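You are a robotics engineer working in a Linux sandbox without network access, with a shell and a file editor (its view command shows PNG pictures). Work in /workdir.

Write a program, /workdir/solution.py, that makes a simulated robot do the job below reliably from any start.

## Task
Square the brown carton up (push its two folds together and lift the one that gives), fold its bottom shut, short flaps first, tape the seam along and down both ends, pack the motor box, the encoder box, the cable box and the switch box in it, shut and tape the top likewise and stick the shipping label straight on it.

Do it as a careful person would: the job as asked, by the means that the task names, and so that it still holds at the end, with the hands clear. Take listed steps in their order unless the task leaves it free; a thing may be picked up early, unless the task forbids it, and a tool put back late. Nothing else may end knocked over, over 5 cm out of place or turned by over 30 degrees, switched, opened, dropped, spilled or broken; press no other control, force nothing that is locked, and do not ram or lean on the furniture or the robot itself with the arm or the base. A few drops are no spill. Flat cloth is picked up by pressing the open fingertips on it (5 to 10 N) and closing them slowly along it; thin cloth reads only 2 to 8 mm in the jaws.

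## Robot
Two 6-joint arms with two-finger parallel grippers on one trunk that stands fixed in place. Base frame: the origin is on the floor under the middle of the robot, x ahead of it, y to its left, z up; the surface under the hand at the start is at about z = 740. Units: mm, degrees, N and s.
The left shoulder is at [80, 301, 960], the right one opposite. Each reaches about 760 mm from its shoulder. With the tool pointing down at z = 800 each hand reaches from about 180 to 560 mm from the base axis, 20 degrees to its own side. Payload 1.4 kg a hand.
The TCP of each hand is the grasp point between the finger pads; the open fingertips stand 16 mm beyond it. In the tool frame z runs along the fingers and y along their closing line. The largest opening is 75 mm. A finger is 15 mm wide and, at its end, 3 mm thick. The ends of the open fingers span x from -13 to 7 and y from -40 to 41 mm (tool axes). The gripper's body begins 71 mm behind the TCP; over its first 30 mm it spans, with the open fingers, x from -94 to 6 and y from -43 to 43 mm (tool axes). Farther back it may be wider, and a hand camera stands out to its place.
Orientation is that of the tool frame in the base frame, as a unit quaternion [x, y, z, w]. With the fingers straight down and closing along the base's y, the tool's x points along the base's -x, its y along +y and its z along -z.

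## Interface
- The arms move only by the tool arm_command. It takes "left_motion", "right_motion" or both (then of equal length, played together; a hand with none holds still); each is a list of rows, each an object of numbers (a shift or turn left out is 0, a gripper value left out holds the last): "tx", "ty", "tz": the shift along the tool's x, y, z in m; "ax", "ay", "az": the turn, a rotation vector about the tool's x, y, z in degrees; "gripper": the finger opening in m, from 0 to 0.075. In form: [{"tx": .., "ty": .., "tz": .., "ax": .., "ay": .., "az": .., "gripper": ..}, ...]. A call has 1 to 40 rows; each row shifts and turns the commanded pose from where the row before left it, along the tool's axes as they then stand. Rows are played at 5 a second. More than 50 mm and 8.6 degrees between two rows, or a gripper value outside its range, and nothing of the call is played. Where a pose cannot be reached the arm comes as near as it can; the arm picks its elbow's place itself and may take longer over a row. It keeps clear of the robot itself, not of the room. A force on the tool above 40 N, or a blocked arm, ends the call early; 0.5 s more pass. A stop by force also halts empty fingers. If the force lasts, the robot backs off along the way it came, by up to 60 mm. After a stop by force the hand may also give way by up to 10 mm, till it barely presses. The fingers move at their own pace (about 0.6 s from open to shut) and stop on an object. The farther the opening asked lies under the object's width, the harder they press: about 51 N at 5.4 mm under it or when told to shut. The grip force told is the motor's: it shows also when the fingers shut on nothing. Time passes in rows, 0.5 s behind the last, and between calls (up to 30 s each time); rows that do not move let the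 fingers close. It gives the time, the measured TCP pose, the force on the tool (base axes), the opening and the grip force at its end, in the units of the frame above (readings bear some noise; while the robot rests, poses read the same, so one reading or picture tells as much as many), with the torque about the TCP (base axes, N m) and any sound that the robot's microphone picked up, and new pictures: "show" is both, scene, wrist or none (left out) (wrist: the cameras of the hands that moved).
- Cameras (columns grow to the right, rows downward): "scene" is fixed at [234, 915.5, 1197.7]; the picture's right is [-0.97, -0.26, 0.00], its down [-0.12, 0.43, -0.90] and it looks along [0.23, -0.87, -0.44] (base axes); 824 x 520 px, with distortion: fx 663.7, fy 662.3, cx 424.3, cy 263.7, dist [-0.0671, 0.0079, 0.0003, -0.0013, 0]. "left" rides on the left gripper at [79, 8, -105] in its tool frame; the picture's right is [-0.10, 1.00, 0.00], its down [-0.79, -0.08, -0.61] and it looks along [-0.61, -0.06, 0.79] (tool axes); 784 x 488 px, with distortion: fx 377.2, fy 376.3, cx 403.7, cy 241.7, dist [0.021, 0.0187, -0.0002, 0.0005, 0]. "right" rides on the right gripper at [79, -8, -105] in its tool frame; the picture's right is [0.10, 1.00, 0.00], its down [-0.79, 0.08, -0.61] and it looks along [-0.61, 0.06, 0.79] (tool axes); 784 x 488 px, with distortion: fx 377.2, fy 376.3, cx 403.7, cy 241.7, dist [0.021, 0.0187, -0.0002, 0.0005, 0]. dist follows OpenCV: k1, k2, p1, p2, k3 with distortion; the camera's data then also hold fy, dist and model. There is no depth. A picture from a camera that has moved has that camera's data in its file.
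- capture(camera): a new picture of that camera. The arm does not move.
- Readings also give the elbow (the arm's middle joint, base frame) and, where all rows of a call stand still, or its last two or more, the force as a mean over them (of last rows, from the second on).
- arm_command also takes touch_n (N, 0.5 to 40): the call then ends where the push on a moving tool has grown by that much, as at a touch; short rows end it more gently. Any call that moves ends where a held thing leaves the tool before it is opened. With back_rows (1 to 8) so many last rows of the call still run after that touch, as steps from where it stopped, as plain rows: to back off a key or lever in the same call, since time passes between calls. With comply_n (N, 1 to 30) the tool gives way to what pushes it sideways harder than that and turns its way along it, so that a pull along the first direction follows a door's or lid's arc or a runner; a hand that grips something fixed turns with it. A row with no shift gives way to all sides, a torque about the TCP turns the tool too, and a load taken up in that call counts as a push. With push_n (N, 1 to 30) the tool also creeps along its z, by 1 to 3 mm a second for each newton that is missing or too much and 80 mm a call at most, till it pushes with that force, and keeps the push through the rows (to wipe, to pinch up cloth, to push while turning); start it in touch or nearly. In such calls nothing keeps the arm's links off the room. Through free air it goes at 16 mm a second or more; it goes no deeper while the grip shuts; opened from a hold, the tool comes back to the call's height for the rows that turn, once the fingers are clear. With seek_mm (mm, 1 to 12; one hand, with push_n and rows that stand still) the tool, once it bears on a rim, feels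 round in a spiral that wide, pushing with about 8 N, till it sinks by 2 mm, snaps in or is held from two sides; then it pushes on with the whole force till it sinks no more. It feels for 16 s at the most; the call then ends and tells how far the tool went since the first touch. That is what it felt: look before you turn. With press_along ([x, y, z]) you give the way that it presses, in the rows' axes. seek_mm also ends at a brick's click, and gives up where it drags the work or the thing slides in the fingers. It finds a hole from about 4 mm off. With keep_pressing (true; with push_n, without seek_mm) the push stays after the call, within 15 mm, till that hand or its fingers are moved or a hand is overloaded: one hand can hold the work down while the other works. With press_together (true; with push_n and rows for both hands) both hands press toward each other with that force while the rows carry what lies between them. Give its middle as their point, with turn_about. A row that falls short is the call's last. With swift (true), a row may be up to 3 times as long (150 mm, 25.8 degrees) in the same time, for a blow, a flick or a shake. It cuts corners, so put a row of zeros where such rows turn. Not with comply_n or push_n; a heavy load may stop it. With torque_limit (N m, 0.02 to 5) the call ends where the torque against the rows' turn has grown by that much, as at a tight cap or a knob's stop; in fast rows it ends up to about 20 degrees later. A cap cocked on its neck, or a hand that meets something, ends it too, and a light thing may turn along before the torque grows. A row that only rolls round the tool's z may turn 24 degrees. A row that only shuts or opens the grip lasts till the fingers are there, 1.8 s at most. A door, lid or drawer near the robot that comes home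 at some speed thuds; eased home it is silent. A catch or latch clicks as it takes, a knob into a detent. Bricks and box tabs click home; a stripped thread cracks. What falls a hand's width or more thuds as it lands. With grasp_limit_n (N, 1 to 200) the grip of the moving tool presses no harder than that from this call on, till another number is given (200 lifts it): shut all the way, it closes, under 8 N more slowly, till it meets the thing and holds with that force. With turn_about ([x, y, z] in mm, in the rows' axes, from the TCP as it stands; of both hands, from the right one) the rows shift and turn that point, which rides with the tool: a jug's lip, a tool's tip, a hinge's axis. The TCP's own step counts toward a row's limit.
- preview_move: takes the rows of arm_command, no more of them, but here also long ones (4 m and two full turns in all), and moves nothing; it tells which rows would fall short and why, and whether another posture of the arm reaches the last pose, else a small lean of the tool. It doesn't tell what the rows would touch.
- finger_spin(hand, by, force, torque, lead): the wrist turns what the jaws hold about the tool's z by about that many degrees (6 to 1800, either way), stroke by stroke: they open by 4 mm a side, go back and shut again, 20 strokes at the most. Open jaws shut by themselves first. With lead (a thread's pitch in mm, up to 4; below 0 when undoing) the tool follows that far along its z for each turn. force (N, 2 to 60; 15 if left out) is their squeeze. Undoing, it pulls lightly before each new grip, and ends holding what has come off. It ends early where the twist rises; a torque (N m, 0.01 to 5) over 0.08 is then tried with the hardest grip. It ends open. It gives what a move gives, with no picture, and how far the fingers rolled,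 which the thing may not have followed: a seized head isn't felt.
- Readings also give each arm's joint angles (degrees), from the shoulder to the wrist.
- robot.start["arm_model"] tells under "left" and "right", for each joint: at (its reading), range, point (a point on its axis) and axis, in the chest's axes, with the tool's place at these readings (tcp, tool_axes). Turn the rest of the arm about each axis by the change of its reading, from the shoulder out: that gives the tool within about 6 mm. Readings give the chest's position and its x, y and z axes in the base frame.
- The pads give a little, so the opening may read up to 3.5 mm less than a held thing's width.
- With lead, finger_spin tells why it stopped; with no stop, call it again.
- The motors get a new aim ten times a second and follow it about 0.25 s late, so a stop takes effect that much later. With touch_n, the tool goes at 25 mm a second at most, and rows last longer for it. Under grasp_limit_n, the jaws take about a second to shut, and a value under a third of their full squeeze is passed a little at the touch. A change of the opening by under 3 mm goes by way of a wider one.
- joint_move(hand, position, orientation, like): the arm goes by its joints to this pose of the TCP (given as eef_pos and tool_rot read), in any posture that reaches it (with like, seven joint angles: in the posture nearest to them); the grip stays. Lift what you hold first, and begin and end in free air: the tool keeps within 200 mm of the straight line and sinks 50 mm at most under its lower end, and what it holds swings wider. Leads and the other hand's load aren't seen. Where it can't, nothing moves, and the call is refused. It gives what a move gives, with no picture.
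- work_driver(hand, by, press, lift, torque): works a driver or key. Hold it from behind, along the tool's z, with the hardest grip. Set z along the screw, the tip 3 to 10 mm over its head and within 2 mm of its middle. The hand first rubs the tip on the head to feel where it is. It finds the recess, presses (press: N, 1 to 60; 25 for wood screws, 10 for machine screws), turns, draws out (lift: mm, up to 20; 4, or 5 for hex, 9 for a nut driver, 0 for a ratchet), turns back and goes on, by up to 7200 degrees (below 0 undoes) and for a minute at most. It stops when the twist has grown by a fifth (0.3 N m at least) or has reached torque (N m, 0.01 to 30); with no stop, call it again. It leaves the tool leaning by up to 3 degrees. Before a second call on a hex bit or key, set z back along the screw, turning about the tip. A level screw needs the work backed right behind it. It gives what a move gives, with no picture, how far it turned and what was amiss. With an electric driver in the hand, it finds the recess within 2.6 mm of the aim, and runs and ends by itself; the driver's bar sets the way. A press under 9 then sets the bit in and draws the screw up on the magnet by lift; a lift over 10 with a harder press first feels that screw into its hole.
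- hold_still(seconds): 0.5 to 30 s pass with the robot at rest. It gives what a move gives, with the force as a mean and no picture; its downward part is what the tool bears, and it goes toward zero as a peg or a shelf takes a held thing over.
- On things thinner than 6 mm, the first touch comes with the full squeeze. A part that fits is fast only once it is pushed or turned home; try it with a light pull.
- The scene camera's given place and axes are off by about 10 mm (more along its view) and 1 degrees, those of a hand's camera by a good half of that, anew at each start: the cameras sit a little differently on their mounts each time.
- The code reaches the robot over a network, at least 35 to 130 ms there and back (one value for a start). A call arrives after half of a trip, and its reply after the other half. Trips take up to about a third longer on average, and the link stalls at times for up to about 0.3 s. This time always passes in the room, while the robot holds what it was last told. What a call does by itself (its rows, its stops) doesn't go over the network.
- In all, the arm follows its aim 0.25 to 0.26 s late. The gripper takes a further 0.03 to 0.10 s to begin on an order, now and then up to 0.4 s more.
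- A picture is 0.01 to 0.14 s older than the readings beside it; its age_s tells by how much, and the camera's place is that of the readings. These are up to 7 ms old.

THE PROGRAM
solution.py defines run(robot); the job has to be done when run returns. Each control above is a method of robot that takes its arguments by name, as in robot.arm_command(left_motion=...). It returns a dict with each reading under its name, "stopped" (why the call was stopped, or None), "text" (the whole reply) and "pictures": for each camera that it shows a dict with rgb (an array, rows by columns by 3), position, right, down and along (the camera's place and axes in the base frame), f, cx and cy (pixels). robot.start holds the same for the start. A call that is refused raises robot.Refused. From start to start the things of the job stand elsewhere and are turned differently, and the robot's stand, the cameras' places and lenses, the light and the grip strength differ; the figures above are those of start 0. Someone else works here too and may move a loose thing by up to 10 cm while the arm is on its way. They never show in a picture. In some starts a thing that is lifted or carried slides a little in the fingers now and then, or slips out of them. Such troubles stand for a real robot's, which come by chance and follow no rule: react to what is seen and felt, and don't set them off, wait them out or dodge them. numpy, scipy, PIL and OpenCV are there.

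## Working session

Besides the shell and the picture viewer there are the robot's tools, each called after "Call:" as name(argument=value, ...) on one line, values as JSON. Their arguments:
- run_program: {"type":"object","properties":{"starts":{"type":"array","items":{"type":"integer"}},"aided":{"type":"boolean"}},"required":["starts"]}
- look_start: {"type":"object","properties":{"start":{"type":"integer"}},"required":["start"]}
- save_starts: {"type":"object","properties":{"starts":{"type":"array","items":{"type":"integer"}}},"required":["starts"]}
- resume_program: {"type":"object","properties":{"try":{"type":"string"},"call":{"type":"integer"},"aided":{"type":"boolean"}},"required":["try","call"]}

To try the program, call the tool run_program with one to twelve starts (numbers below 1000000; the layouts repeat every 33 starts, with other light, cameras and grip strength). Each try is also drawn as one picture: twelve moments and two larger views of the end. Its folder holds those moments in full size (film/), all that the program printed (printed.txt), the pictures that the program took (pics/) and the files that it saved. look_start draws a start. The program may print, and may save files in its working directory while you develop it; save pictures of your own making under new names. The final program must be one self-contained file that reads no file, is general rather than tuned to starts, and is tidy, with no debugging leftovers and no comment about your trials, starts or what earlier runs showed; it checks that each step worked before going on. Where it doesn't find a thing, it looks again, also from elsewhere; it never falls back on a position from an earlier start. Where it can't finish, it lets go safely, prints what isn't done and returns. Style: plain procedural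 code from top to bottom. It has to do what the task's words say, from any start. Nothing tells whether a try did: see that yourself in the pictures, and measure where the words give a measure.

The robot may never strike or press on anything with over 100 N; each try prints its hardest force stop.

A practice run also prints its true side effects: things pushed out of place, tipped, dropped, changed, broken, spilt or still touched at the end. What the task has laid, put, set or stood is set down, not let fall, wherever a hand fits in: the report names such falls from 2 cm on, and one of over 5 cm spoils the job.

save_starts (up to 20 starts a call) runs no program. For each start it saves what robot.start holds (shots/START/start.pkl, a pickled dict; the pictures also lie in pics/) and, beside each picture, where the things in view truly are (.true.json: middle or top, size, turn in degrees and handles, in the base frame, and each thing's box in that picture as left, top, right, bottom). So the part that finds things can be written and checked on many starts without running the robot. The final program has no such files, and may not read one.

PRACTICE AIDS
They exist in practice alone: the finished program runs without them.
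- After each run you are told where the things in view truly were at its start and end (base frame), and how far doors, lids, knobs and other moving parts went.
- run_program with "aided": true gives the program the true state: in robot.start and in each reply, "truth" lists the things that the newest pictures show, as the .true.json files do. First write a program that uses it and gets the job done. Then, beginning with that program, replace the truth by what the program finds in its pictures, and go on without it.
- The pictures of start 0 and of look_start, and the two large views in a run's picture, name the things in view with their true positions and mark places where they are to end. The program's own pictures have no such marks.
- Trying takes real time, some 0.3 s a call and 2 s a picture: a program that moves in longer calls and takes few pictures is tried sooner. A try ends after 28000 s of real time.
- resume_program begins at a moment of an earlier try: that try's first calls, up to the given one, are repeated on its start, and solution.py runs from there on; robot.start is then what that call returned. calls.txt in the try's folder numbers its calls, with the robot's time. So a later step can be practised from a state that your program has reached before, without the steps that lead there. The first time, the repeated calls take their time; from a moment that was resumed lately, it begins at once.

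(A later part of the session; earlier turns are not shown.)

View /tmp/a.png

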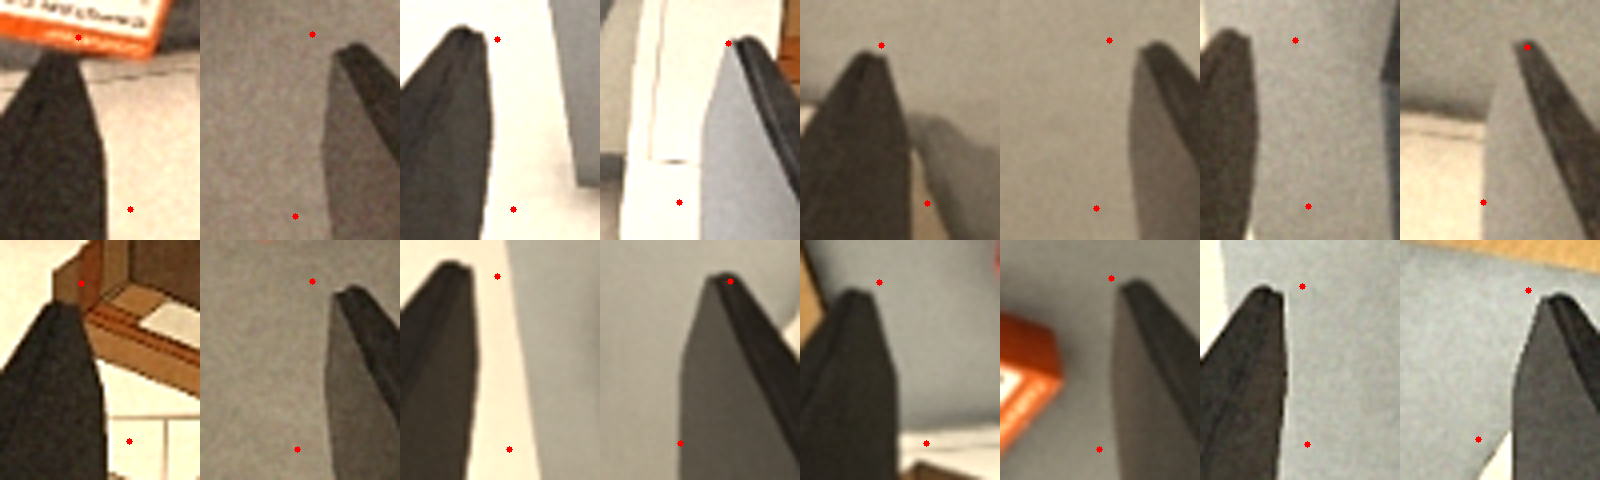

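```bash
cd /workdir; wc -l src/*.py; cat src/motion.py
```

```text
  148 src/boxes.py
  231 src/carton.py
  106 src/dev.py
   72 src/dev2.py
  403 src/motion.py
  103 src/tape.py
  225 src/vision.py
 1288 total
import numpy as np
import cv2
from scipy.optimize import least_squares
from scipy.spatial.transform import Rotation

# ---------------------------------------------------------------- geometry

X, Y, Z = np.eye(3)
DOWN = np.diag([-1.0, 1.0, -1.0])
TABLE = 740.0
SIDES = ("left", "right")
SIGN = {"left": 1.0, "right": -1.0}
OTHER = {"left": "right", "right": "left"}


class Failed(Exception):
    """A step of the job did not work and cannot be put right."""


def vec(*values):
    return np.array(values, float)


def unit(v):
    return v / np.linalg.norm(v)


def from_rotvec(degrees):
    return cv2.Rodrigues(np.radians(degrees))[0]


def turn(axis, degrees):
    return from_rotvec(axis * degrees)


def rotvec(R):
    return np.degrees(Rotation.from_matrix(R).as_rotvec())


def cross(a, b):
    return vec(a[1] * b[2] - a[2] * b[1], a[2] * b[0] - a[0] * b[2], a[0] * b[1] - a[1] * b[0])


def heading(degrees):
    return vec(np.cos(np.radians(degrees)), np.sin(np.radians(degrees)), 0)


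def bearing(v):
    return np.degrees(np.arctan2(v[1], v[0]))


def wrap(degrees, period=360.0):
    return (degrees + period / 2) % period - period / 2


def tool(along, camera_side):
    """Tool orientation with the fingers along one direction and the camera toward another."""
    z = unit(np.asarray(along, float))
    x = unit(camera_side - z * np.dot(camera_side, z))
    return np.column_stack([x, cross(z, x), z])


def leaning(azimuth, tilt, roll=0):
    """Tool orientation with the fingers tilted from straight down toward an azimuth, the camera under them."""
    return turn(Z, azimuth) @ turn(Y, -tilt) @ DOWN @ turn(Z, roll)


def shifted(pose, shift):
    return pose[0] + shift, pose[1]


def at(point, R, local=(0, 0, 13)):
    """The tool pose that puts a point given in the tool frame on a point of the room."""
    return np.asarray(point, float) - R @ np.asarray(local, float), R


# ---------------------------------------------------------------- arm model

SHOULDER = {"left": vec(60, 300, 960), "right": vec(60, -300, 960)}
UPPER_ARM, FOREARM, FOREARM_BEND, WRIST_LINK, HAND, TCP_OFFSET = 264.0, 252.2, 13.75, 74.0, 166.3, 44.0
FINGERTIP = vec(0, 0, 13)
JOINT_LOW = vec(-148, -88, 16, -88, -88, -118)
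JOINT_HIGH = vec(148, 118, 175, 88, 88, 118)
JOINT_STIFFNESS = vec(80, 80, 80, 10, 10, 10)  # N m per radian
JOINT_SAG = vec(0, 0.11, 0.05, 0.55, 0.55, 0)  # degrees per N m that the motors do not read
# An arm's errors: the zeros of its joints, the place of its shoulder, its sag, and its camera's place and turn.
ZEROS, SEAT, SAG, CAMERA_PLACE, CAMERA_TURN = slice(0, 6), slice(6, 9), 9, slice(10, 13), slice(13, 16)

state = {}


def shoulder_of(side):
    return SHOULDER[side] + state["errors"][side][SEAT]


def unread(q, errors):
    """How much farther the joints have turned than their motors read."""
    upper, fore, slope, yaw = np.radians((q[1], q[1] + q[2] - FOREARM_BEND, q[1] + q[2] + q[3], q[4]))
    wrist = (0.8 + 0.63 * np.cos(yaw)) * np.sin(slope)
    elbow = wrist + 4.45 * np.sin(fore)
    weight = vec(0, elbow + 7.25 * np.sin(upper), elbow, wrist, 0.63 * np.cos(slope) * np.sin(yaw), 0)
    return errors[ZEROS] + (1 + errors[SAG]) * JOINT_SAG * weight


def joints_for(side, p, R):
    """Azimuth, shoulder, elbow, pitch, yaw and roll for a tool pose; the elbow goes under its limit out of reach."""
    w = p - HAND * R[:, 2] - TCP_OFFSET * R[:, 0] - shoulder_of(side)
    azimuth = bearing(w)
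    out, across, z = heading(azimuth), heading(azimuth + 90), R[:, 2]
    slope = (np.arctan2(z @ out, z[2]) + np.pi / 4) % (2 * np.pi) - np.pi / 4
    x0 = cross(across, np.sin(slope) * out + np.cos(slope) * Z)
    roll = np.arctan2(R[:, 0] @ cross(z, x0), R[:, 0] @ x0)
    a = w @ out - 20 - WRIST_LINK * np.sin(slope)
    b = w[2] - WRIST_LINK * np.cos(slope)
    c = (a * a + b * b - UPPER_ARM ** 2 - FOREARM ** 2) / (2 * UPPER_ARM * FOREARM)
    bend = np.arccos(np.clip(c, -1, 1))
    shoulder = np.degrees(np.arctan2(a, b) - np.arctan2(FOREARM * np.sin(bend), UPPER_ARM + FOREARM * np.cos(bend)))
    elbow = np.degrees(bend) + FOREARM_BEND
    return vec(azimuth, shoulder, elbow - 100 * max(c - 1, 0), np.degrees(slope) - shoulder - elbow,
               np.degrees(np.arcsin(np.clip(z @ across, -1, 1))), np.degrees(roll))


def pose_for(side, q):
    def link(angle):
        return np.sin(np.radians(angle)) * heading(q[0]) + np.cos(np.radians(angle)) * Z

    slope = q[1] + q[2] + q[3]
    w = (shoulder_of(side) + 20 * heading(q[0]) + UPPER_ARM * link(q[1])
         + FOREARM * link(q[1] + q[2] - FOREARM_BEND) + WRIST_LINK * link(slope))
    R = turn(Z, q[0]) @ turn(Y, slope) @ turn(X, -q[4]) @ turn(Z, q[5])
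    return w + HAND * R[:, 2] + TCP_OFFSET * R[:, 0], R


def margin(side, p, R):
    """Degrees that the tightest joint has left at a tool pose; negative out of reach."""
    q = joints_for(side, p, R) - state["errors"][side][ZEROS]
    return min((q - JOINT_LOW).min(), (JOINT_HIGH - q).min())


def give(side, q, push, local):
    """How far the joints give, in degrees, when a point of the tool pushes with a force."""
    places = [p + R @ local for p, R in (pose_for(side, q + step) for step in np.r_[np.zeros((1, 6)), 0.01 * np.eye(6)])]
    torques = (np.array(places[1:]) - places[0]) @ push / 1000 / np.radians(0.01)
    return np.degrees(torques / JOINT_STIFFNESS)


def pressing(side, pose, push, local=FINGERTIP):
    """The pose to ask of the soft arm so that it stands at this pose while a point of the tool pushes with a force."""
    check_reach(side, [pose])
    q = joints_for(side, *pose)
    return pose_for(side, q + give(side, q, push, local))


# ---------------------------------------------------------------- motion

def read_pose(side):
    r = state["reading"]
    return np.array(r[side + "_eef_pos"], float), Rotation.from_quat(r[side + "_tool_rot"]).as_matrix()


def read_joints(side):
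    a, s = state["reading"][side + "_joint angles"], SIGN[side]
    return vec(-s * a[0], a[1], a[3], a[4], s * (a[5] - 90), -s * a[6])


def measured(side):
    """Where the tool truly is: the motors' readings, corrected by the calibration."""
    q = read_joints(side)
    return pose_for(side, q + unread(q, state["errors"][side]))


def resync(side):
    state["aim"][side], state["sent"][side] = measured(side), read_pose(side)


def opening(side):
    return state["reading"][side + "_gripper_width"]


def force(side):
    r = state["reading"]
    return np.array(r.get(side + "_mean force", r[side + "_wrist_force"]), float)


def aim(side):
    return state["aim"][side]


def camera_axes(shot):
    return np.column_stack([shot["right"], shot["down"], shot["along"]])


def begin(robot):
    state.update(robot=robot, reading=robot.start, aim={}, sent={}, room={}, mount={}, load=dict.fromkeys(SIDES),
                 errors={side: np.zeros(16) for side in SIDES}, carried={side: [] for side in SIDES},
                 greys={side: np.zeros((0, 3)) for side in SIDES})
    for side in SIDES:
        resync(side)
        (p, R), shot = pose_for(side, read_joints(side)), robot.start["pictures"][side]
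        state["mount"][side] = R.T @ (shot["position"] - p), R.T @ camera_axes(shot)


def between(a, b, t):
    return a[0] + t * (b[0] - a[0]), a[1] @ from_rotvec(t * rotvec(a[1].T @ b[1]))


def check_reach(side, poses):
    for p, R in poses:
        if margin(side, p, R) < -6:
            raise Failed(f"the {side} hand cannot reach {np.round(p)}")


def command_for(side, pose):
    """What to ask of the motors for a true tool pose, given the load in the hand and the calibration."""
    q, errors = joints_for(side, *pose), state["errors"][side]
    if state["load"][side]:
        q = q + give(side, q, *state["load"][side])
    return shifted(pose_for(side, np.clip(q - unread(q, errors), JOINT_LOW, JOINT_HIGH)), -errors[SEAT])


def step_between(a, b):
    return np.r_[a[1].T @ (b[0] - a[0]) / 1000, rotvec(a[1].T @ b[1])]


def play(paths, grips=None, grip_at=0.0, **options):
    """Play one pose per row for each hand in paths; returns why the robot stopped, or None."""
    for side, path in paths.items():
        check_reach(side, path)
    rows = {side: [] for side in paths}
    for poses in zip(*paths.values()):
        legs = {side: (state["sent"][side], command_for(side, pose)) for side, pose in zip(paths, poses)}
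        steps = [step_between(*leg) for leg in legs.values()]
        parts = 1 + int(max(max(np.linalg.norm(s[:3]) / 0.0495, np.linalg.norm(s[3:]) / 8.5) for s in steps))
        for (side, (a, b)), pose in zip(legs.items(), poses):
            for k in range(parts):
                step = step_between(between(a, b, k / parts), between(a, b, (k + 1) / parts))
                rows[side].append(dict(zip(("tx", "ty", "tz", "ax", "ay", "az"), map(float, step))))
            state["aim"][side], state["sent"][side] = pose, b
    for side, width in (grips or {}).items():
        rows[side][int(grip_at * len(rows[side]))]["gripper"] = float(np.clip(width, 0, 75)) / 1000
    for first in range(0, len(rows[side]), 40):
        motions = {side + "_motion": rows[side][first:first + 40] for side in rows}
        state["reading"] = state["robot"].arm_command(**motions, **options)
        why = state["reading"]["stopped"] or ("out of reach" if "out of reach" in state["reading"]["text"] else None)
        if why:
            for side in paths:
                resync(side)
            return why
    return None


def move(speed=200, spin=39, grips=None, **arguments):
    """Move hands in straight lines through their waypoints, in step; speed in mm/s, spin in degrees/s."""
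    ways = {side: arguments.pop(side) for side in SIDES if side in arguments}
    ways = {side: [aim(side)] + (way if isinstance(way, list) else [way]) for side, way in ways.items()}
    paths = {side: [] for side in ways}
    for k in range(1, max(map(len, ways.values()))):
        legs = {side: (way[min(k - 1, len(way) - 1)], way[min(k, len(way) - 1)]) for side, way in ways.items()}
        seconds = max(max(np.linalg.norm(b[0] - a[0]) / speed, np.linalg.norm(rotvec(a[1].T @ b[1])) / spin)
                      for a, b in legs.values())
        count = max(1, int(np.ceil(seconds * 5)))
        for side, (a, b) in legs.items():
            paths[side] += [between(a, b, (i + 1) / count) for i in range(count)]
    return play(paths, grips, **arguments)


def grip(rows=1, **widths):
    options = {key: widths.pop(key) for key in list(widths) if key not in SIDES}
    return play({side: [aim(side)] * rows for side in widths}, widths, **options)


def both(poses):
    """Waypoints for move, from a list of poses by hand."""
    return {side: [pose[side] for pose in poses] for side in poses[0]}


def wait(seconds):
    state["reading"] = state["robot"].hold_still(seconds=seconds)


def tip(side, local=FINGERTIP):
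    p, R = measured(side)
    return p + R @ local


def picture(camera):
    return state["robot"].capture(camera=camera)["pictures"][camera]


# ---------------------------------------------------------------- free paths
# Arms, hands and what they carry are sets of balls (x, y, z, radius); the things in the room are upright blocks.

FINGER_BALLS = [(-4, 0, 6, 10), (-3, 3, -12, 11), (-26, 3, -14, 11), (-4, 6, -32, 13), (-26, 6, -32, 13), (-46, 6, -34, 12),
                (-6, 8, -54, 15), (-36, 8, -54, 15), (-64, 8, -55, 14)]
HAND_BALLS = ([(x, y, -86, 21) for x in (-10, -44, -78) for y in (-27, 0, 27)] + [(-44, 0, z, 33) for z in (-120, -150, -180)]
              + [(84, 0, -112, 28), (50, 0, -120, 11), (20, 0, -127, 11)])
FIXTURES = {"table": (vec(500, 0, 0), 0, 600, 900, TABLE), "platform": (vec(0, 0, 0), 0, 156, 220, 890)}


def body(side, joints, widths):
    """The balls of one arm for each row of joint angles and finger openings."""
    a = np.radians(joints)
    slope = a[:, 1] + a[:, 2] + a[:, 3]

    def link(angle):
        return np.column_stack([np.sin(angle) * np.cos(a[:, 0]), np.sin(angle) * np.sin(a[:, 0]), np.cos(angle)])

    shoulder = shoulder_of(side) + 20 * link(np.full(len(a), np.pi / 2))
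    elbow = shoulder + UPPER_ARM * link(a[:, 1])
    bend = elbow + FOREARM * link(a[:, 1] + a[:, 2] - np.radians(FOREARM_BEND))
    wrist = bend + WRIST_LINK * link(slope)
    links = ([shoulder + t * (elbow - shoulder) for t in (0.25, 0.5, 0.75, 1)]
             + [bend - back * link(a[:, 1] + a[:, 2]) for back in range(0, 246, 35)]
             + [(bend + wrist) / 2] + [wrist + out * link(slope - np.pi / 2) for out in (0, 25, 50, 72)])
    R = (Rotation.from_euler("ZYX", np.column_stack([a[:, 0], slope, -a[:, 4]])) * Rotation.from_rotvec(a[:, 5:] * Z)).as_matrix()
    hand = np.array([(x, s * y, z, r) for x, y, z, r in FINGER_BALLS for s in (1, -1)] + HAND_BALLS + state["carried"][side], float)
    spread = np.r_[np.tile((0.5, -0.5), len(FINGER_BALLS)), np.zeros(len(hand) - 2 * len(FINGER_BALLS))]
    local = hand[:, :3] + vec(TCP_OFFSET, 0, HAND) + np.outer(widths, spread)[..., None] * Y
    placed = wrist[:, None] + local @ R.transpose(0, 2, 1)
    return np.concatenate([placed, np.stack(links, 1)], 1), np.r_[hand[:, 3], [38] * 13, [33] * 4]


def room_gaps(points, radii, ignore=()):
    """For each row of balls, how far it stays from each thing in the room."""
    gaps = []
    blocks = [block for name, block in {**FIXTURES, **state["room"]}.items() if name not in ignore]
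    for middle, yaw, half_length, half_width, top in blocks:
        d = points - middle
        over = np.stack([abs(d @ heading(yaw)) - half_length, abs(d @ heading(yaw + 90)) - half_width, points[..., 2] - top])
        gaps.append((np.linalg.norm(np.maximum(over, 0), axis=0) + np.minimum(over.max(0), 0) - radii).min(1))
    return np.column_stack(gaps)


def fits(side, poses, width, ignore=(), gap=-2.0):
    """Whether a hand reaches all these poses without touching anything but the things named."""
    if any(margin(side, *pose) < 2 for pose in poses):
        return False
    joints = np.array([joints_for(side, *pose) for pose in poses])
    return room_gaps(*body(side, joints, np.full(len(poses), width)), ignore).min() > gap


def gaps_along(joints, widths, moving):
    bodies = {side: body(side, joints[side], widths[side]) for side in SIDES}
    (a, ra), (b, rb) = bodies.values()
    squares = (a * a).sum(2)[:, :, None] + (b * b).sum(2)[:, None] - 2 * a @ b.transpose(0, 2, 1)
    between_arms = (np.sqrt(np.maximum(squares, 0)) - ra[:, None] - rb).min((1, 2))
    return np.column_stack([between_arms] + [room_gaps(*bodies[side]) for side in moving])


def free_path(ends, widths, moving, clearance=24.0):
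    """Joint angles from start to goal for both arms, bent by a random search till they clear the room and each other."""
    t = np.linspace(0, 1, 41)
    waves = np.sin(np.pi * np.outer(t, (1, 2, 3)))

    def path(bends):
        joints = {side: a + np.outer(t, b - a) for side, (a, b) in ends.items()}
        for side, bend in zip(moving, bends):
            low, high = JOINT_LOW + state["errors"][side][ZEROS] + 1, JOINT_HIGH + state["errors"][side][ZEROS] - 1
            joints[side] = np.clip(joints[side] + waves @ bend, np.minimum(low, joints[side]), np.maximum(high, joints[side]))
        return joints

    bends = np.zeros((len(moving), 3, 6))
    gaps = gaps_along(path(bends), widths, moving)
    needed = np.minimum(clearance, np.minimum(gaps[0] - 2 + 60 * t[:, None], gaps[-1] - 2 + 60 * (1 - t[:, None])))

    def judge(bends):
        joints = path(bends)
        lack = np.maximum(needed - gaps_along(joints, widths, moving), 0)
        return lack.sum() + 0.03 * sum(np.linalg.norm(np.diff(joints[side], axis=0), axis=1).sum() for side in moving), lack.max()

    (best, lack), random, spare = judge(bends), np.random.default_rng(0), 0
    for _ in range(2500):
        if lack < 1 and spare <= 0:
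            break
        trial = bends * random.choice((1, 1, 0.9)) + (random.normal(size=bends.shape) * random.choice((2, 6, 18))
                                                      * (random.random(bends.shape) < 0.3) / vec(1, 2, 3)[:, None])
        spare = 80 if lack >= 1 else spare - 1
        cost, trial_lack = judge(trial)
        if cost < best:
            bends, best, lack = trial, cost, trial_lack
    if lack > clearance - 4:
        raise Failed("no free path for the arms")
    return path(bends)


def swing(grips=None, **goals):
    """Move hands to their goals on a path that keeps clear of everything."""
    for side, goal in goals.items():
        check_reach(side, [goal])
    starts = {side: joints_for(side, *(aim(side) if side in goals else measured(side))) for side in SIDES}
    ends = {side: (starts[side], joints_for(side, *goals[side]) if side in goals else starts[side]) for side in SIDES}
    widths = {side: (opening(side), (grips or {}).get(side, opening(side))) for side in SIDES}
    widths = {side: np.repeat((a, max(a, b), b), (12, 25, 4)) for side, (a, b) in widths.items()}
    joints = free_path(ends, widths, list(goals))
    ways = {side: [pose_for(side, q) for q in joints[side][1:-1]] + [goals[side]] for side in goals}
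    paths, last = {side: [] for side in ways}, {side: aim(side) for side in ways}
    for k in range(40):
        steps = [step_between(last[side], way[min(k + 1, 39)]) for side, way in ways.items()]
        if k == 39 or any(np.linalg.norm(s[:3]) > 0.046 or np.linalg.norm(s[3:]) > 8 for s in steps):
            for side, way in ways.items():
                paths[side].append(way[k])
                last[side] = way[k]
    return play(paths, grips, grip_at=0.35)
```

```bash
cd /workdir; cat src/vision.py; cat tools/off.py
```

```text
# ---------------------------------------------------------------- pictures
# A view is a picture of a hand's camera, split by colour, together with the arm's readings at that moment.

COLOURS = {
    "card": lambda r, b, light: (r - b > 0.44) & (r > 0.1) & (r < 0.75) & (b < -0.8 * r),
    "orange": lambda r, b, light: (r > 0.6) & (b < -0.5 * r) & (b > -1.4 * r),
    "red": lambda r, b, light: (r > 0.45) & (b > -0.35 * r),
    "blue": lambda r, b, light: (r < -0.18) & (b > 0.24),
    "green": lambda r, b, light: (r < -0.33) & (b < -0.15),
    "yellow": lambda r, b, light: (r < 0.15) & (b < -1.2),
    "white": lambda r, b, light: (light > 1.5) & (abs(r) < 0.2) & (abs(b) < 0.25),
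    "grey": lambda r, b, light: (light > 0.55) & (light < 1.4) & (abs(r) < 0.05) & (abs(b) < 0.07)}
SOLID_COLOURS = ("orange", "red", "blue", "green", "white")
COARSE = 4


def camera_pose(view, errors=None):
    """Where the camera of a view truly was, given its arm's errors."""
    side, q = view["side"], view["joints"][view["side"]]
    errors = state["errors"][side] if errors is None else errors
    (p, R), (place, axes) = pose_for(side, q + unread(q, errors)), state["mount"][side]
    return (p + errors[SEAT] - state["errors"][side][SEAT] + R @ (place + errors[CAMERA_PLACE]),
            R @ from_rotvec(errors[CAMERA_TURN]) @ axes)


def project(view, camera, points):
    f, fy, cx, cy, k1, k2 = view["lens"]
    q = (points - camera[0]) @ camera[1]
    xy = q[:, :2] / np.maximum(q[:, 2:], 15)
    square = np.minimum((xy * xy).sum(1, keepdims=True), 2.0)
    return xy * (1 + k1 * square + k2 * square ** 2) * (f, fy) + (cx, cy)


def rays(view, camera, pixels):
    f, fy, cx, cy, k1, k2 = view["lens"]
    xy = (pixels - vec(cx, cy)) / (f, fy)
    square = (xy * xy).sum(-1, keepdims=True)
    d = np.concatenate([xy / (1 + k1 * square + k2 * square ** 2), np.ones_like(square)], -1) @ camera[1].T
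    return d / np.linalg.norm(d, axis=-1, keepdims=True)


def at_height(view, pixels, height):
    """The points at a height that pixels of a view show."""
    camera = camera_pose(view)
    d = rays(view, camera, pixels)
    return camera[0] + d * (height - camera[0][2]) / np.minimum(d[..., 2:], -0.02)


def unhidden(view):
    """The part of a view, coarsely, that the robot's own arms do not cover."""
    rows, columns = view["shape"]
    pixels = COARSE * (np.dstack(np.meshgrid(np.arange(columns // COARSE), np.arange(rows // COARSE))) + 0.5)
    camera = camera_pose(view)
    d, free = rays(view, camera, pixels), True
    for side in SIDES:
        q = view["joints"][side]
        balls, radii = body(side, (q + unread(q, state["errors"][side]))[None], vec(view["widths"][side]))
        balls = balls[0] - camera[0]
        distances, radii = np.linalg.norm(balls, axis=1), radii + (0 if side == view["side"] else 12)
        apart = distances > radii + 25
        free = free & (d @ (balls[apart] / distances[apart, None]).T < np.sqrt(1 - (radii / distances)[apart] ** 2)).all(-1)
    return free


def snapshot(side):
    shot = picture(side)
    place, axes = state["mount"][side]
    R = camera_axes(shot) @ axes.T
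    q = joints_for(side, shot["position"] - R @ place + state["errors"][side][SEAT], R)
    view = {"side": side, "shape": shot["rgb"].shape[:2], "masks": {}, "widths": {hand: opening(hand) for hand in SIDES},
            "joints": {side: q, OTHER[side]: read_joints(OTHER[side])},
            "lens": (shot["f"], shot.get("fy", shot["f"]), shot["cx"], shot["cy"], *shot.get("dist", (0, 0))[:2])}
    view["free"] = unhidden(view)
    rgb = cv2.GaussianBlur(shot["rgb"].astype(np.float32), (0, 0), 0.9) + 6
    hues = np.dstack([np.log(rgb[..., 0] / rgb[..., 1]), np.log(rgb[..., 2] / rgb[..., 1]), rgb.mean(2)])
    rows, columns = np.nonzero(view["free"])
    on_table = (abs(at_height(view, COARSE * np.column_stack([columns, rows]), TABLE) - vec(450, 50, 0))[:, :2] < (170, 430)).all(1)
    samples = hues[COARSE * rows[on_table], COARSE * columns[on_table]]
    samples = samples[(abs(samples[:, 0] - 0.05) < 0.17) & (abs(samples[:, 1] + 0.1) < 0.22) & (samples[:, 2] > 65)]
    state["greys"][side] = np.r_[state["greys"][side], samples[::20]]
    grey = np.median(state["greys"][side], axis=0) if len(state["greys"][side]) else vec(0.05, -0.1, 105)
    r, b, light = hues[..., 0] - grey[0], hues[..., 1] - grey[1], hues[..., 2] / grey[2]
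    for colour, test in COLOURS.items():
        view["masks"][colour] = (test(r, b, light) & (rgb.max(2) > 26)).astype(np.uint8)
    return view


def blobs(view, colour, least=40):
    """The outlines of the patches of a colour."""
    mask = cv2.morphologyEx(view["masks"][colour], cv2.MORPH_CLOSE, np.ones((5, 5), np.uint8))
    hulls = [cv2.convexHull(contour) for contour in cv2.findContours(mask, cv2.RETR_EXTERNAL, cv2.CHAIN_APPROX_SIMPLE)[0]
             if cv2.contourArea(contour) > least / 2]
    return [hull[:, 0] for hull in hulls if cv2.contourArea(hull) > least]


def layer(view, colour):
    """A view's mask of a colour with print and labels filled in, fine and as coarse votes for and against."""
    if (colour, "layer") not in view:
        mask = view["masks"][colour].copy()
        for hull in blobs(view, colour) if colour in SOLID_COLOURS else ():
            cv2.fillConvexPoly(mask, hull, 1)
        mask = mask.astype(np.float32)
        votes = (2 * cv2.resize(mask, view["free"].shape[::-1], interpolation=cv2.INTER_AREA) - 1) * view["free"]
        view[colour, "layer"] = cv2.GaussianBlur(mask, (0, 0), 1.0), votes
    return view[colour, "layer"]


# ---------------------------------------------------------------- fitting shapes to views
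# A shape is a list of convex parts, each given by its corners; a place is its x, y and yaw on the table.

def block(x, y, z):
    return np.array([(a, b, c) for a in x for b in y for c in z], float)


def disc(x, y, radius, heights):
    return np.array([(x + radius * np.cos(a), y + radius * np.sin(a), z) for a in np.arange(20) * np.pi / 10 for z in heights])


def placed(points, place):
    c, s = np.cos(np.radians(place[2])), np.sin(np.radians(place[2]))
    return points @ np.array([(c, s, 0), (-s, c, 0), (0, 0, 1)]) + (place[0], place[1], TABLE + (place[3] if len(place) > 3 else 0))


def silhouette(view, camera, shape, place, scale):
    mask = np.zeros((view["shape"][0] // scale, view["shape"][1] // scale), np.uint8)
    for part in shape:
        points = placed(part, place)
        if ((points - camera[0]) @ camera[1][:, 2]).max() > 40:
            pixels = np.clip((project(view, camera, points) + 0.5) / scale - 0.5, -1500, 1500)
            cv2.fillConvexPoly(mask, cv2.convexHull(np.round(8 * pixels).astype(np.int32)), 1, shift=3)
    return mask


def search(views, shape, colour, starts, steps=(16, 8, 4, 2)):
    """The place near one of the starts where the shape covers most of its colour and least else."""
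    cameras = [camera_pose(view) for view in views]
    size = np.linalg.norm(np.concatenate(shape)[:, :2], axis=1).max()

    def votes(place):
        return sum((silhouette(view, camera, shape, place, COARSE) * layer(view, colour)[1]).sum()
                   for view, camera in zip(views, cameras))

    best = sorted(((votes(place), *place) for place in starts), reverse=True)[:5]
    for step in steps:
        for k, (score, *place) in enumerate(best):
            for _ in range(12):
                trials = [place + sign * step * way for sign in (1, -1) for way in (X, Y, 70 / size * Z)]
                trial = max((votes(trial), *trial) for trial in trials)
                if trial[0] <= score:
                    break
                score, *place = best[k] = trial
        best = sorted(best, reverse=True)[:max(1, len(best) - 2)]
    return vec(*best[0][1:])


def find_edges(view, camera, shape, place, colour, reach):
    """Points on the shape's outline, with the nearest edge of its colour across it: points, pixels, normals, found."""
    points, tangents, middles = [], [], []
    for part in shape:
        corners = placed(part, place) - camera[0]
        q = corners @ tool(corners.mean(0), camera[1][:, 0])
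        ring = part[cv2.convexHull((500 * q[:, :2] / np.maximum(q[:, 2:], 5)).astype(np.float32), returnPoints=False)[:, 0]]
        for a, b in zip(ring, np.roll(ring, 1, axis=0)):
            count = max(1, int(400 * np.linalg.norm(b - a) / np.linalg.norm(corners.mean(0)) / 9))
            points += [a + (k + 0.5) / count * (b - a) for k in range(count)]
            tangents += [(b - a) / (np.linalg.norm(b - a) + 1e-9)] * count
            middles += [part.mean(0)] * count
    points, tangents, middles = np.array(points), np.array(tangents), np.array(middles)
    pixels, along, inward = (project(view, camera, placed(points + step, place)) for step in (0, tangents, (middles - points) / 100))
    normals = (along - pixels)[:, ::-1] * (1, -1)
    normals *= -np.sign((normals * (inward - pixels)).sum(1, keepdims=True)) / (np.linalg.norm(normals, axis=1, keepdims=True) + 1e-9)
    steps = np.arange(-reach - 2, reach + 2.1, 0.5)
    lines = (pixels[:, None] + steps[:, None] * normals[:, None]).astype(np.float32)

    def along_lines(image, scale=1, outside=0):
        return cv2.remap(image.astype(np.float32), (lines + 0.5) / scale - 0.5, None, cv2.INTER_LINEAR, borderValue=outside)

    seen = along_lines(view["free"], COARSE) > 0.99
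    profile = along_lines(layer(view, colour)[0])
    falls = (profile[:, :-8] - profile[:, 8:]) * seen[:, :-8] * seen[:, 8:]
    nearest = (falls * (1 - 0.4 * abs(steps[4:-4]) / reach)).argmax(1)
    weights = np.maximum(falls - 0.3, 0) * (abs(np.arange(falls.shape[1]) - nearest[:, None]) <= 5)
    shift = weights @ steps[4:-4] / (weights.sum(1) + 1e-9)
    middle = len(steps) // 2
    outline = (seen[:, middle - 6] & seen[:, middle + 6] & ((placed(points, place) - camera[0]) @ camera[1][:, 2] > 40)
               & (along_lines(silhouette(view, camera, shape, place, 1))[:, middle + 7] < 0.5))
    found = falls[np.arange(len(points)), nearest] > 0.6
    return points[outline], (pixels + shift[:, None] * normals)[outline], normals[outline], found[outline]


def adjust(sights, guess, spreads, unpack, reaches):
    """Fit unknowns so that outlines fall on edges; returns them, their uncertainty and the share of outline that fits.

    sights are (view, shape, colour); unpack turns the unknowns into a camera pose and a place for each of them."""
    def misses(x, edges):
        return np.concatenate([((project(view, camera, placed(points[found], place)) - pixels[found]) * normals[found]).sum(1)
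                               for (view, _, _), (camera, place), (points, pixels, normals, found) in zip(sights, unpack(x), edges)])

    x, spreads = np.array(guess, float), np.array(spreads, float)
    for reach in reaches:
        edges = [find_edges(view, camera, shape, place, colour, reach)
                 for (view, shape, colour), (camera, place) in zip(sights, unpack(x))]
        miss = misses(x, edges)
        slopes = np.column_stack([(misses(x + 0.01 * step, edges) - miss) / 0.01 for step in np.eye(len(x))])
        for tolerance in max(reach / 6, 1.0) * vec(4, 2, 1, 1):
            weights = 1 / (1 + (miss / tolerance) ** 2) / 6
            information = slopes.T @ (weights[:, None] * slopes) + np.diag(spreads ** -2)
            x = x - np.linalg.solve(information, slopes.T @ (weights * miss) + (x - guess) / spreads ** 2)
            miss = misses(x, edges)
    fitting = (abs(miss) < 3).sum() / max(sum(len(found) for *_, found in edges), 12)
    return x, np.sqrt(np.diag(np.linalg.inv(information))), fitting


def refine(views, shape, colour, place, reaches=(14, 8, 5)):
    cameras = [camera_pose(view) for view in views]
    return adjust([(view, shape, colour) for view in views], place, (40, 40, 25, 6)[:len(place)],
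                  lambda x: [(camera, x) for camera in cameras], reaches)


def spots_of(views, colour, height, least=40):
    """Where on the table the patches of a colour would lie if they were at a height."""
    spots = [at_height(view, hull.mean(0), TABLE + height)[:2] for view in views for hull in blobs(view, colour, least)]
    return [spot for spot in spots if 100 < spot[0] < 950 and abs(spot[1]) < 750]
"""offline access to saved views"""
import sys,pickle,numpy as np,os,glob,json,time
os.chdir('/tmp')
G=globals(); exec(open('/workdir/solution.py').read(),G)
def load_view(f):
    d=pickle.load(open(f,'rb')); side=f[:-4].split('_')[-1]; shot=dict(d['cam'],rgb=cv2.imread(f[:-4]+'.png')[...,::-1].copy())
    state['reading']=d['reading']; G['picture']=lambda c:shot
    if side not in state['mount']:
        p,R=pose_for(side,read_joints(side)); p=p-state['errors'][side][SEAT]; state['mount'][side]=R.T@(shot['position']-p),R.T@camera_axes(shot)
    v=snapshot(side); v['rgb']=shot['rgb']; v['file']=f; v['truth']={t['name']:t for t in d['truth'] or []}; return v
def reset():
    state.update(aim={},sent={},room={},mount={},load=dict.fromkeys(SIDES),errors={s:np.zeros(16) for s in SIDES},carried={s:[] for s in SIDES},greys={s:np.zeros((0,3)) for s in SIDES})
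reset()
def load_run(run,pat='cal'):
    return [load_view(f) for f in sorted(glob.glob(f'/workdir/runs/{run}/s*_{pat}_*.pkl')) if 'scene' not in f]
def all_truth(V):
    T={}
    for v in V: T.update(v['truth'])
    return T
def draw(v,items,cam=None,gain=1.3):
    im=np.clip(v['rgb'][...,::-1]*gain,0,255).astype('uint8'); cam=cam or camera_pose(v)
    fr=cv2.resize(v['free'].astype('uint8'),v['shape'][::-1],interpolation=cv2.INTER_NEAREST); im[fr==0]//=2; im[fr==0,0]+=60
    for shape,colour,place in items:
        P,px,n,ok=find_edges(v,cam,shape,place,colour,5)
        for p,o,q in zip(project(v,cam,placed(P,place)),ok,px):
            cv2.circle(im,tuple((p*8).astype(int)),12,(0,255,0) if o and np.linalg.norm(p-q)<2 else (0,255,255) if o else (255,0,255),-1,shift=3)
    return im
def montage(ims,cols,w,f='/tmp/a.png'):
    ims=[cv2.resize(i,(w,int(w*i.shape[0]/i.shape[1])),interpolation=cv2.INTER_AREA) for i in ims]; ims+=[ims[0]*0]*(-len(ims)%cols)
    cv2.imwrite(f,np.vstack([np.hstack(ims[k:k+cols]) for k in range(0,len(ims),cols)]))
```

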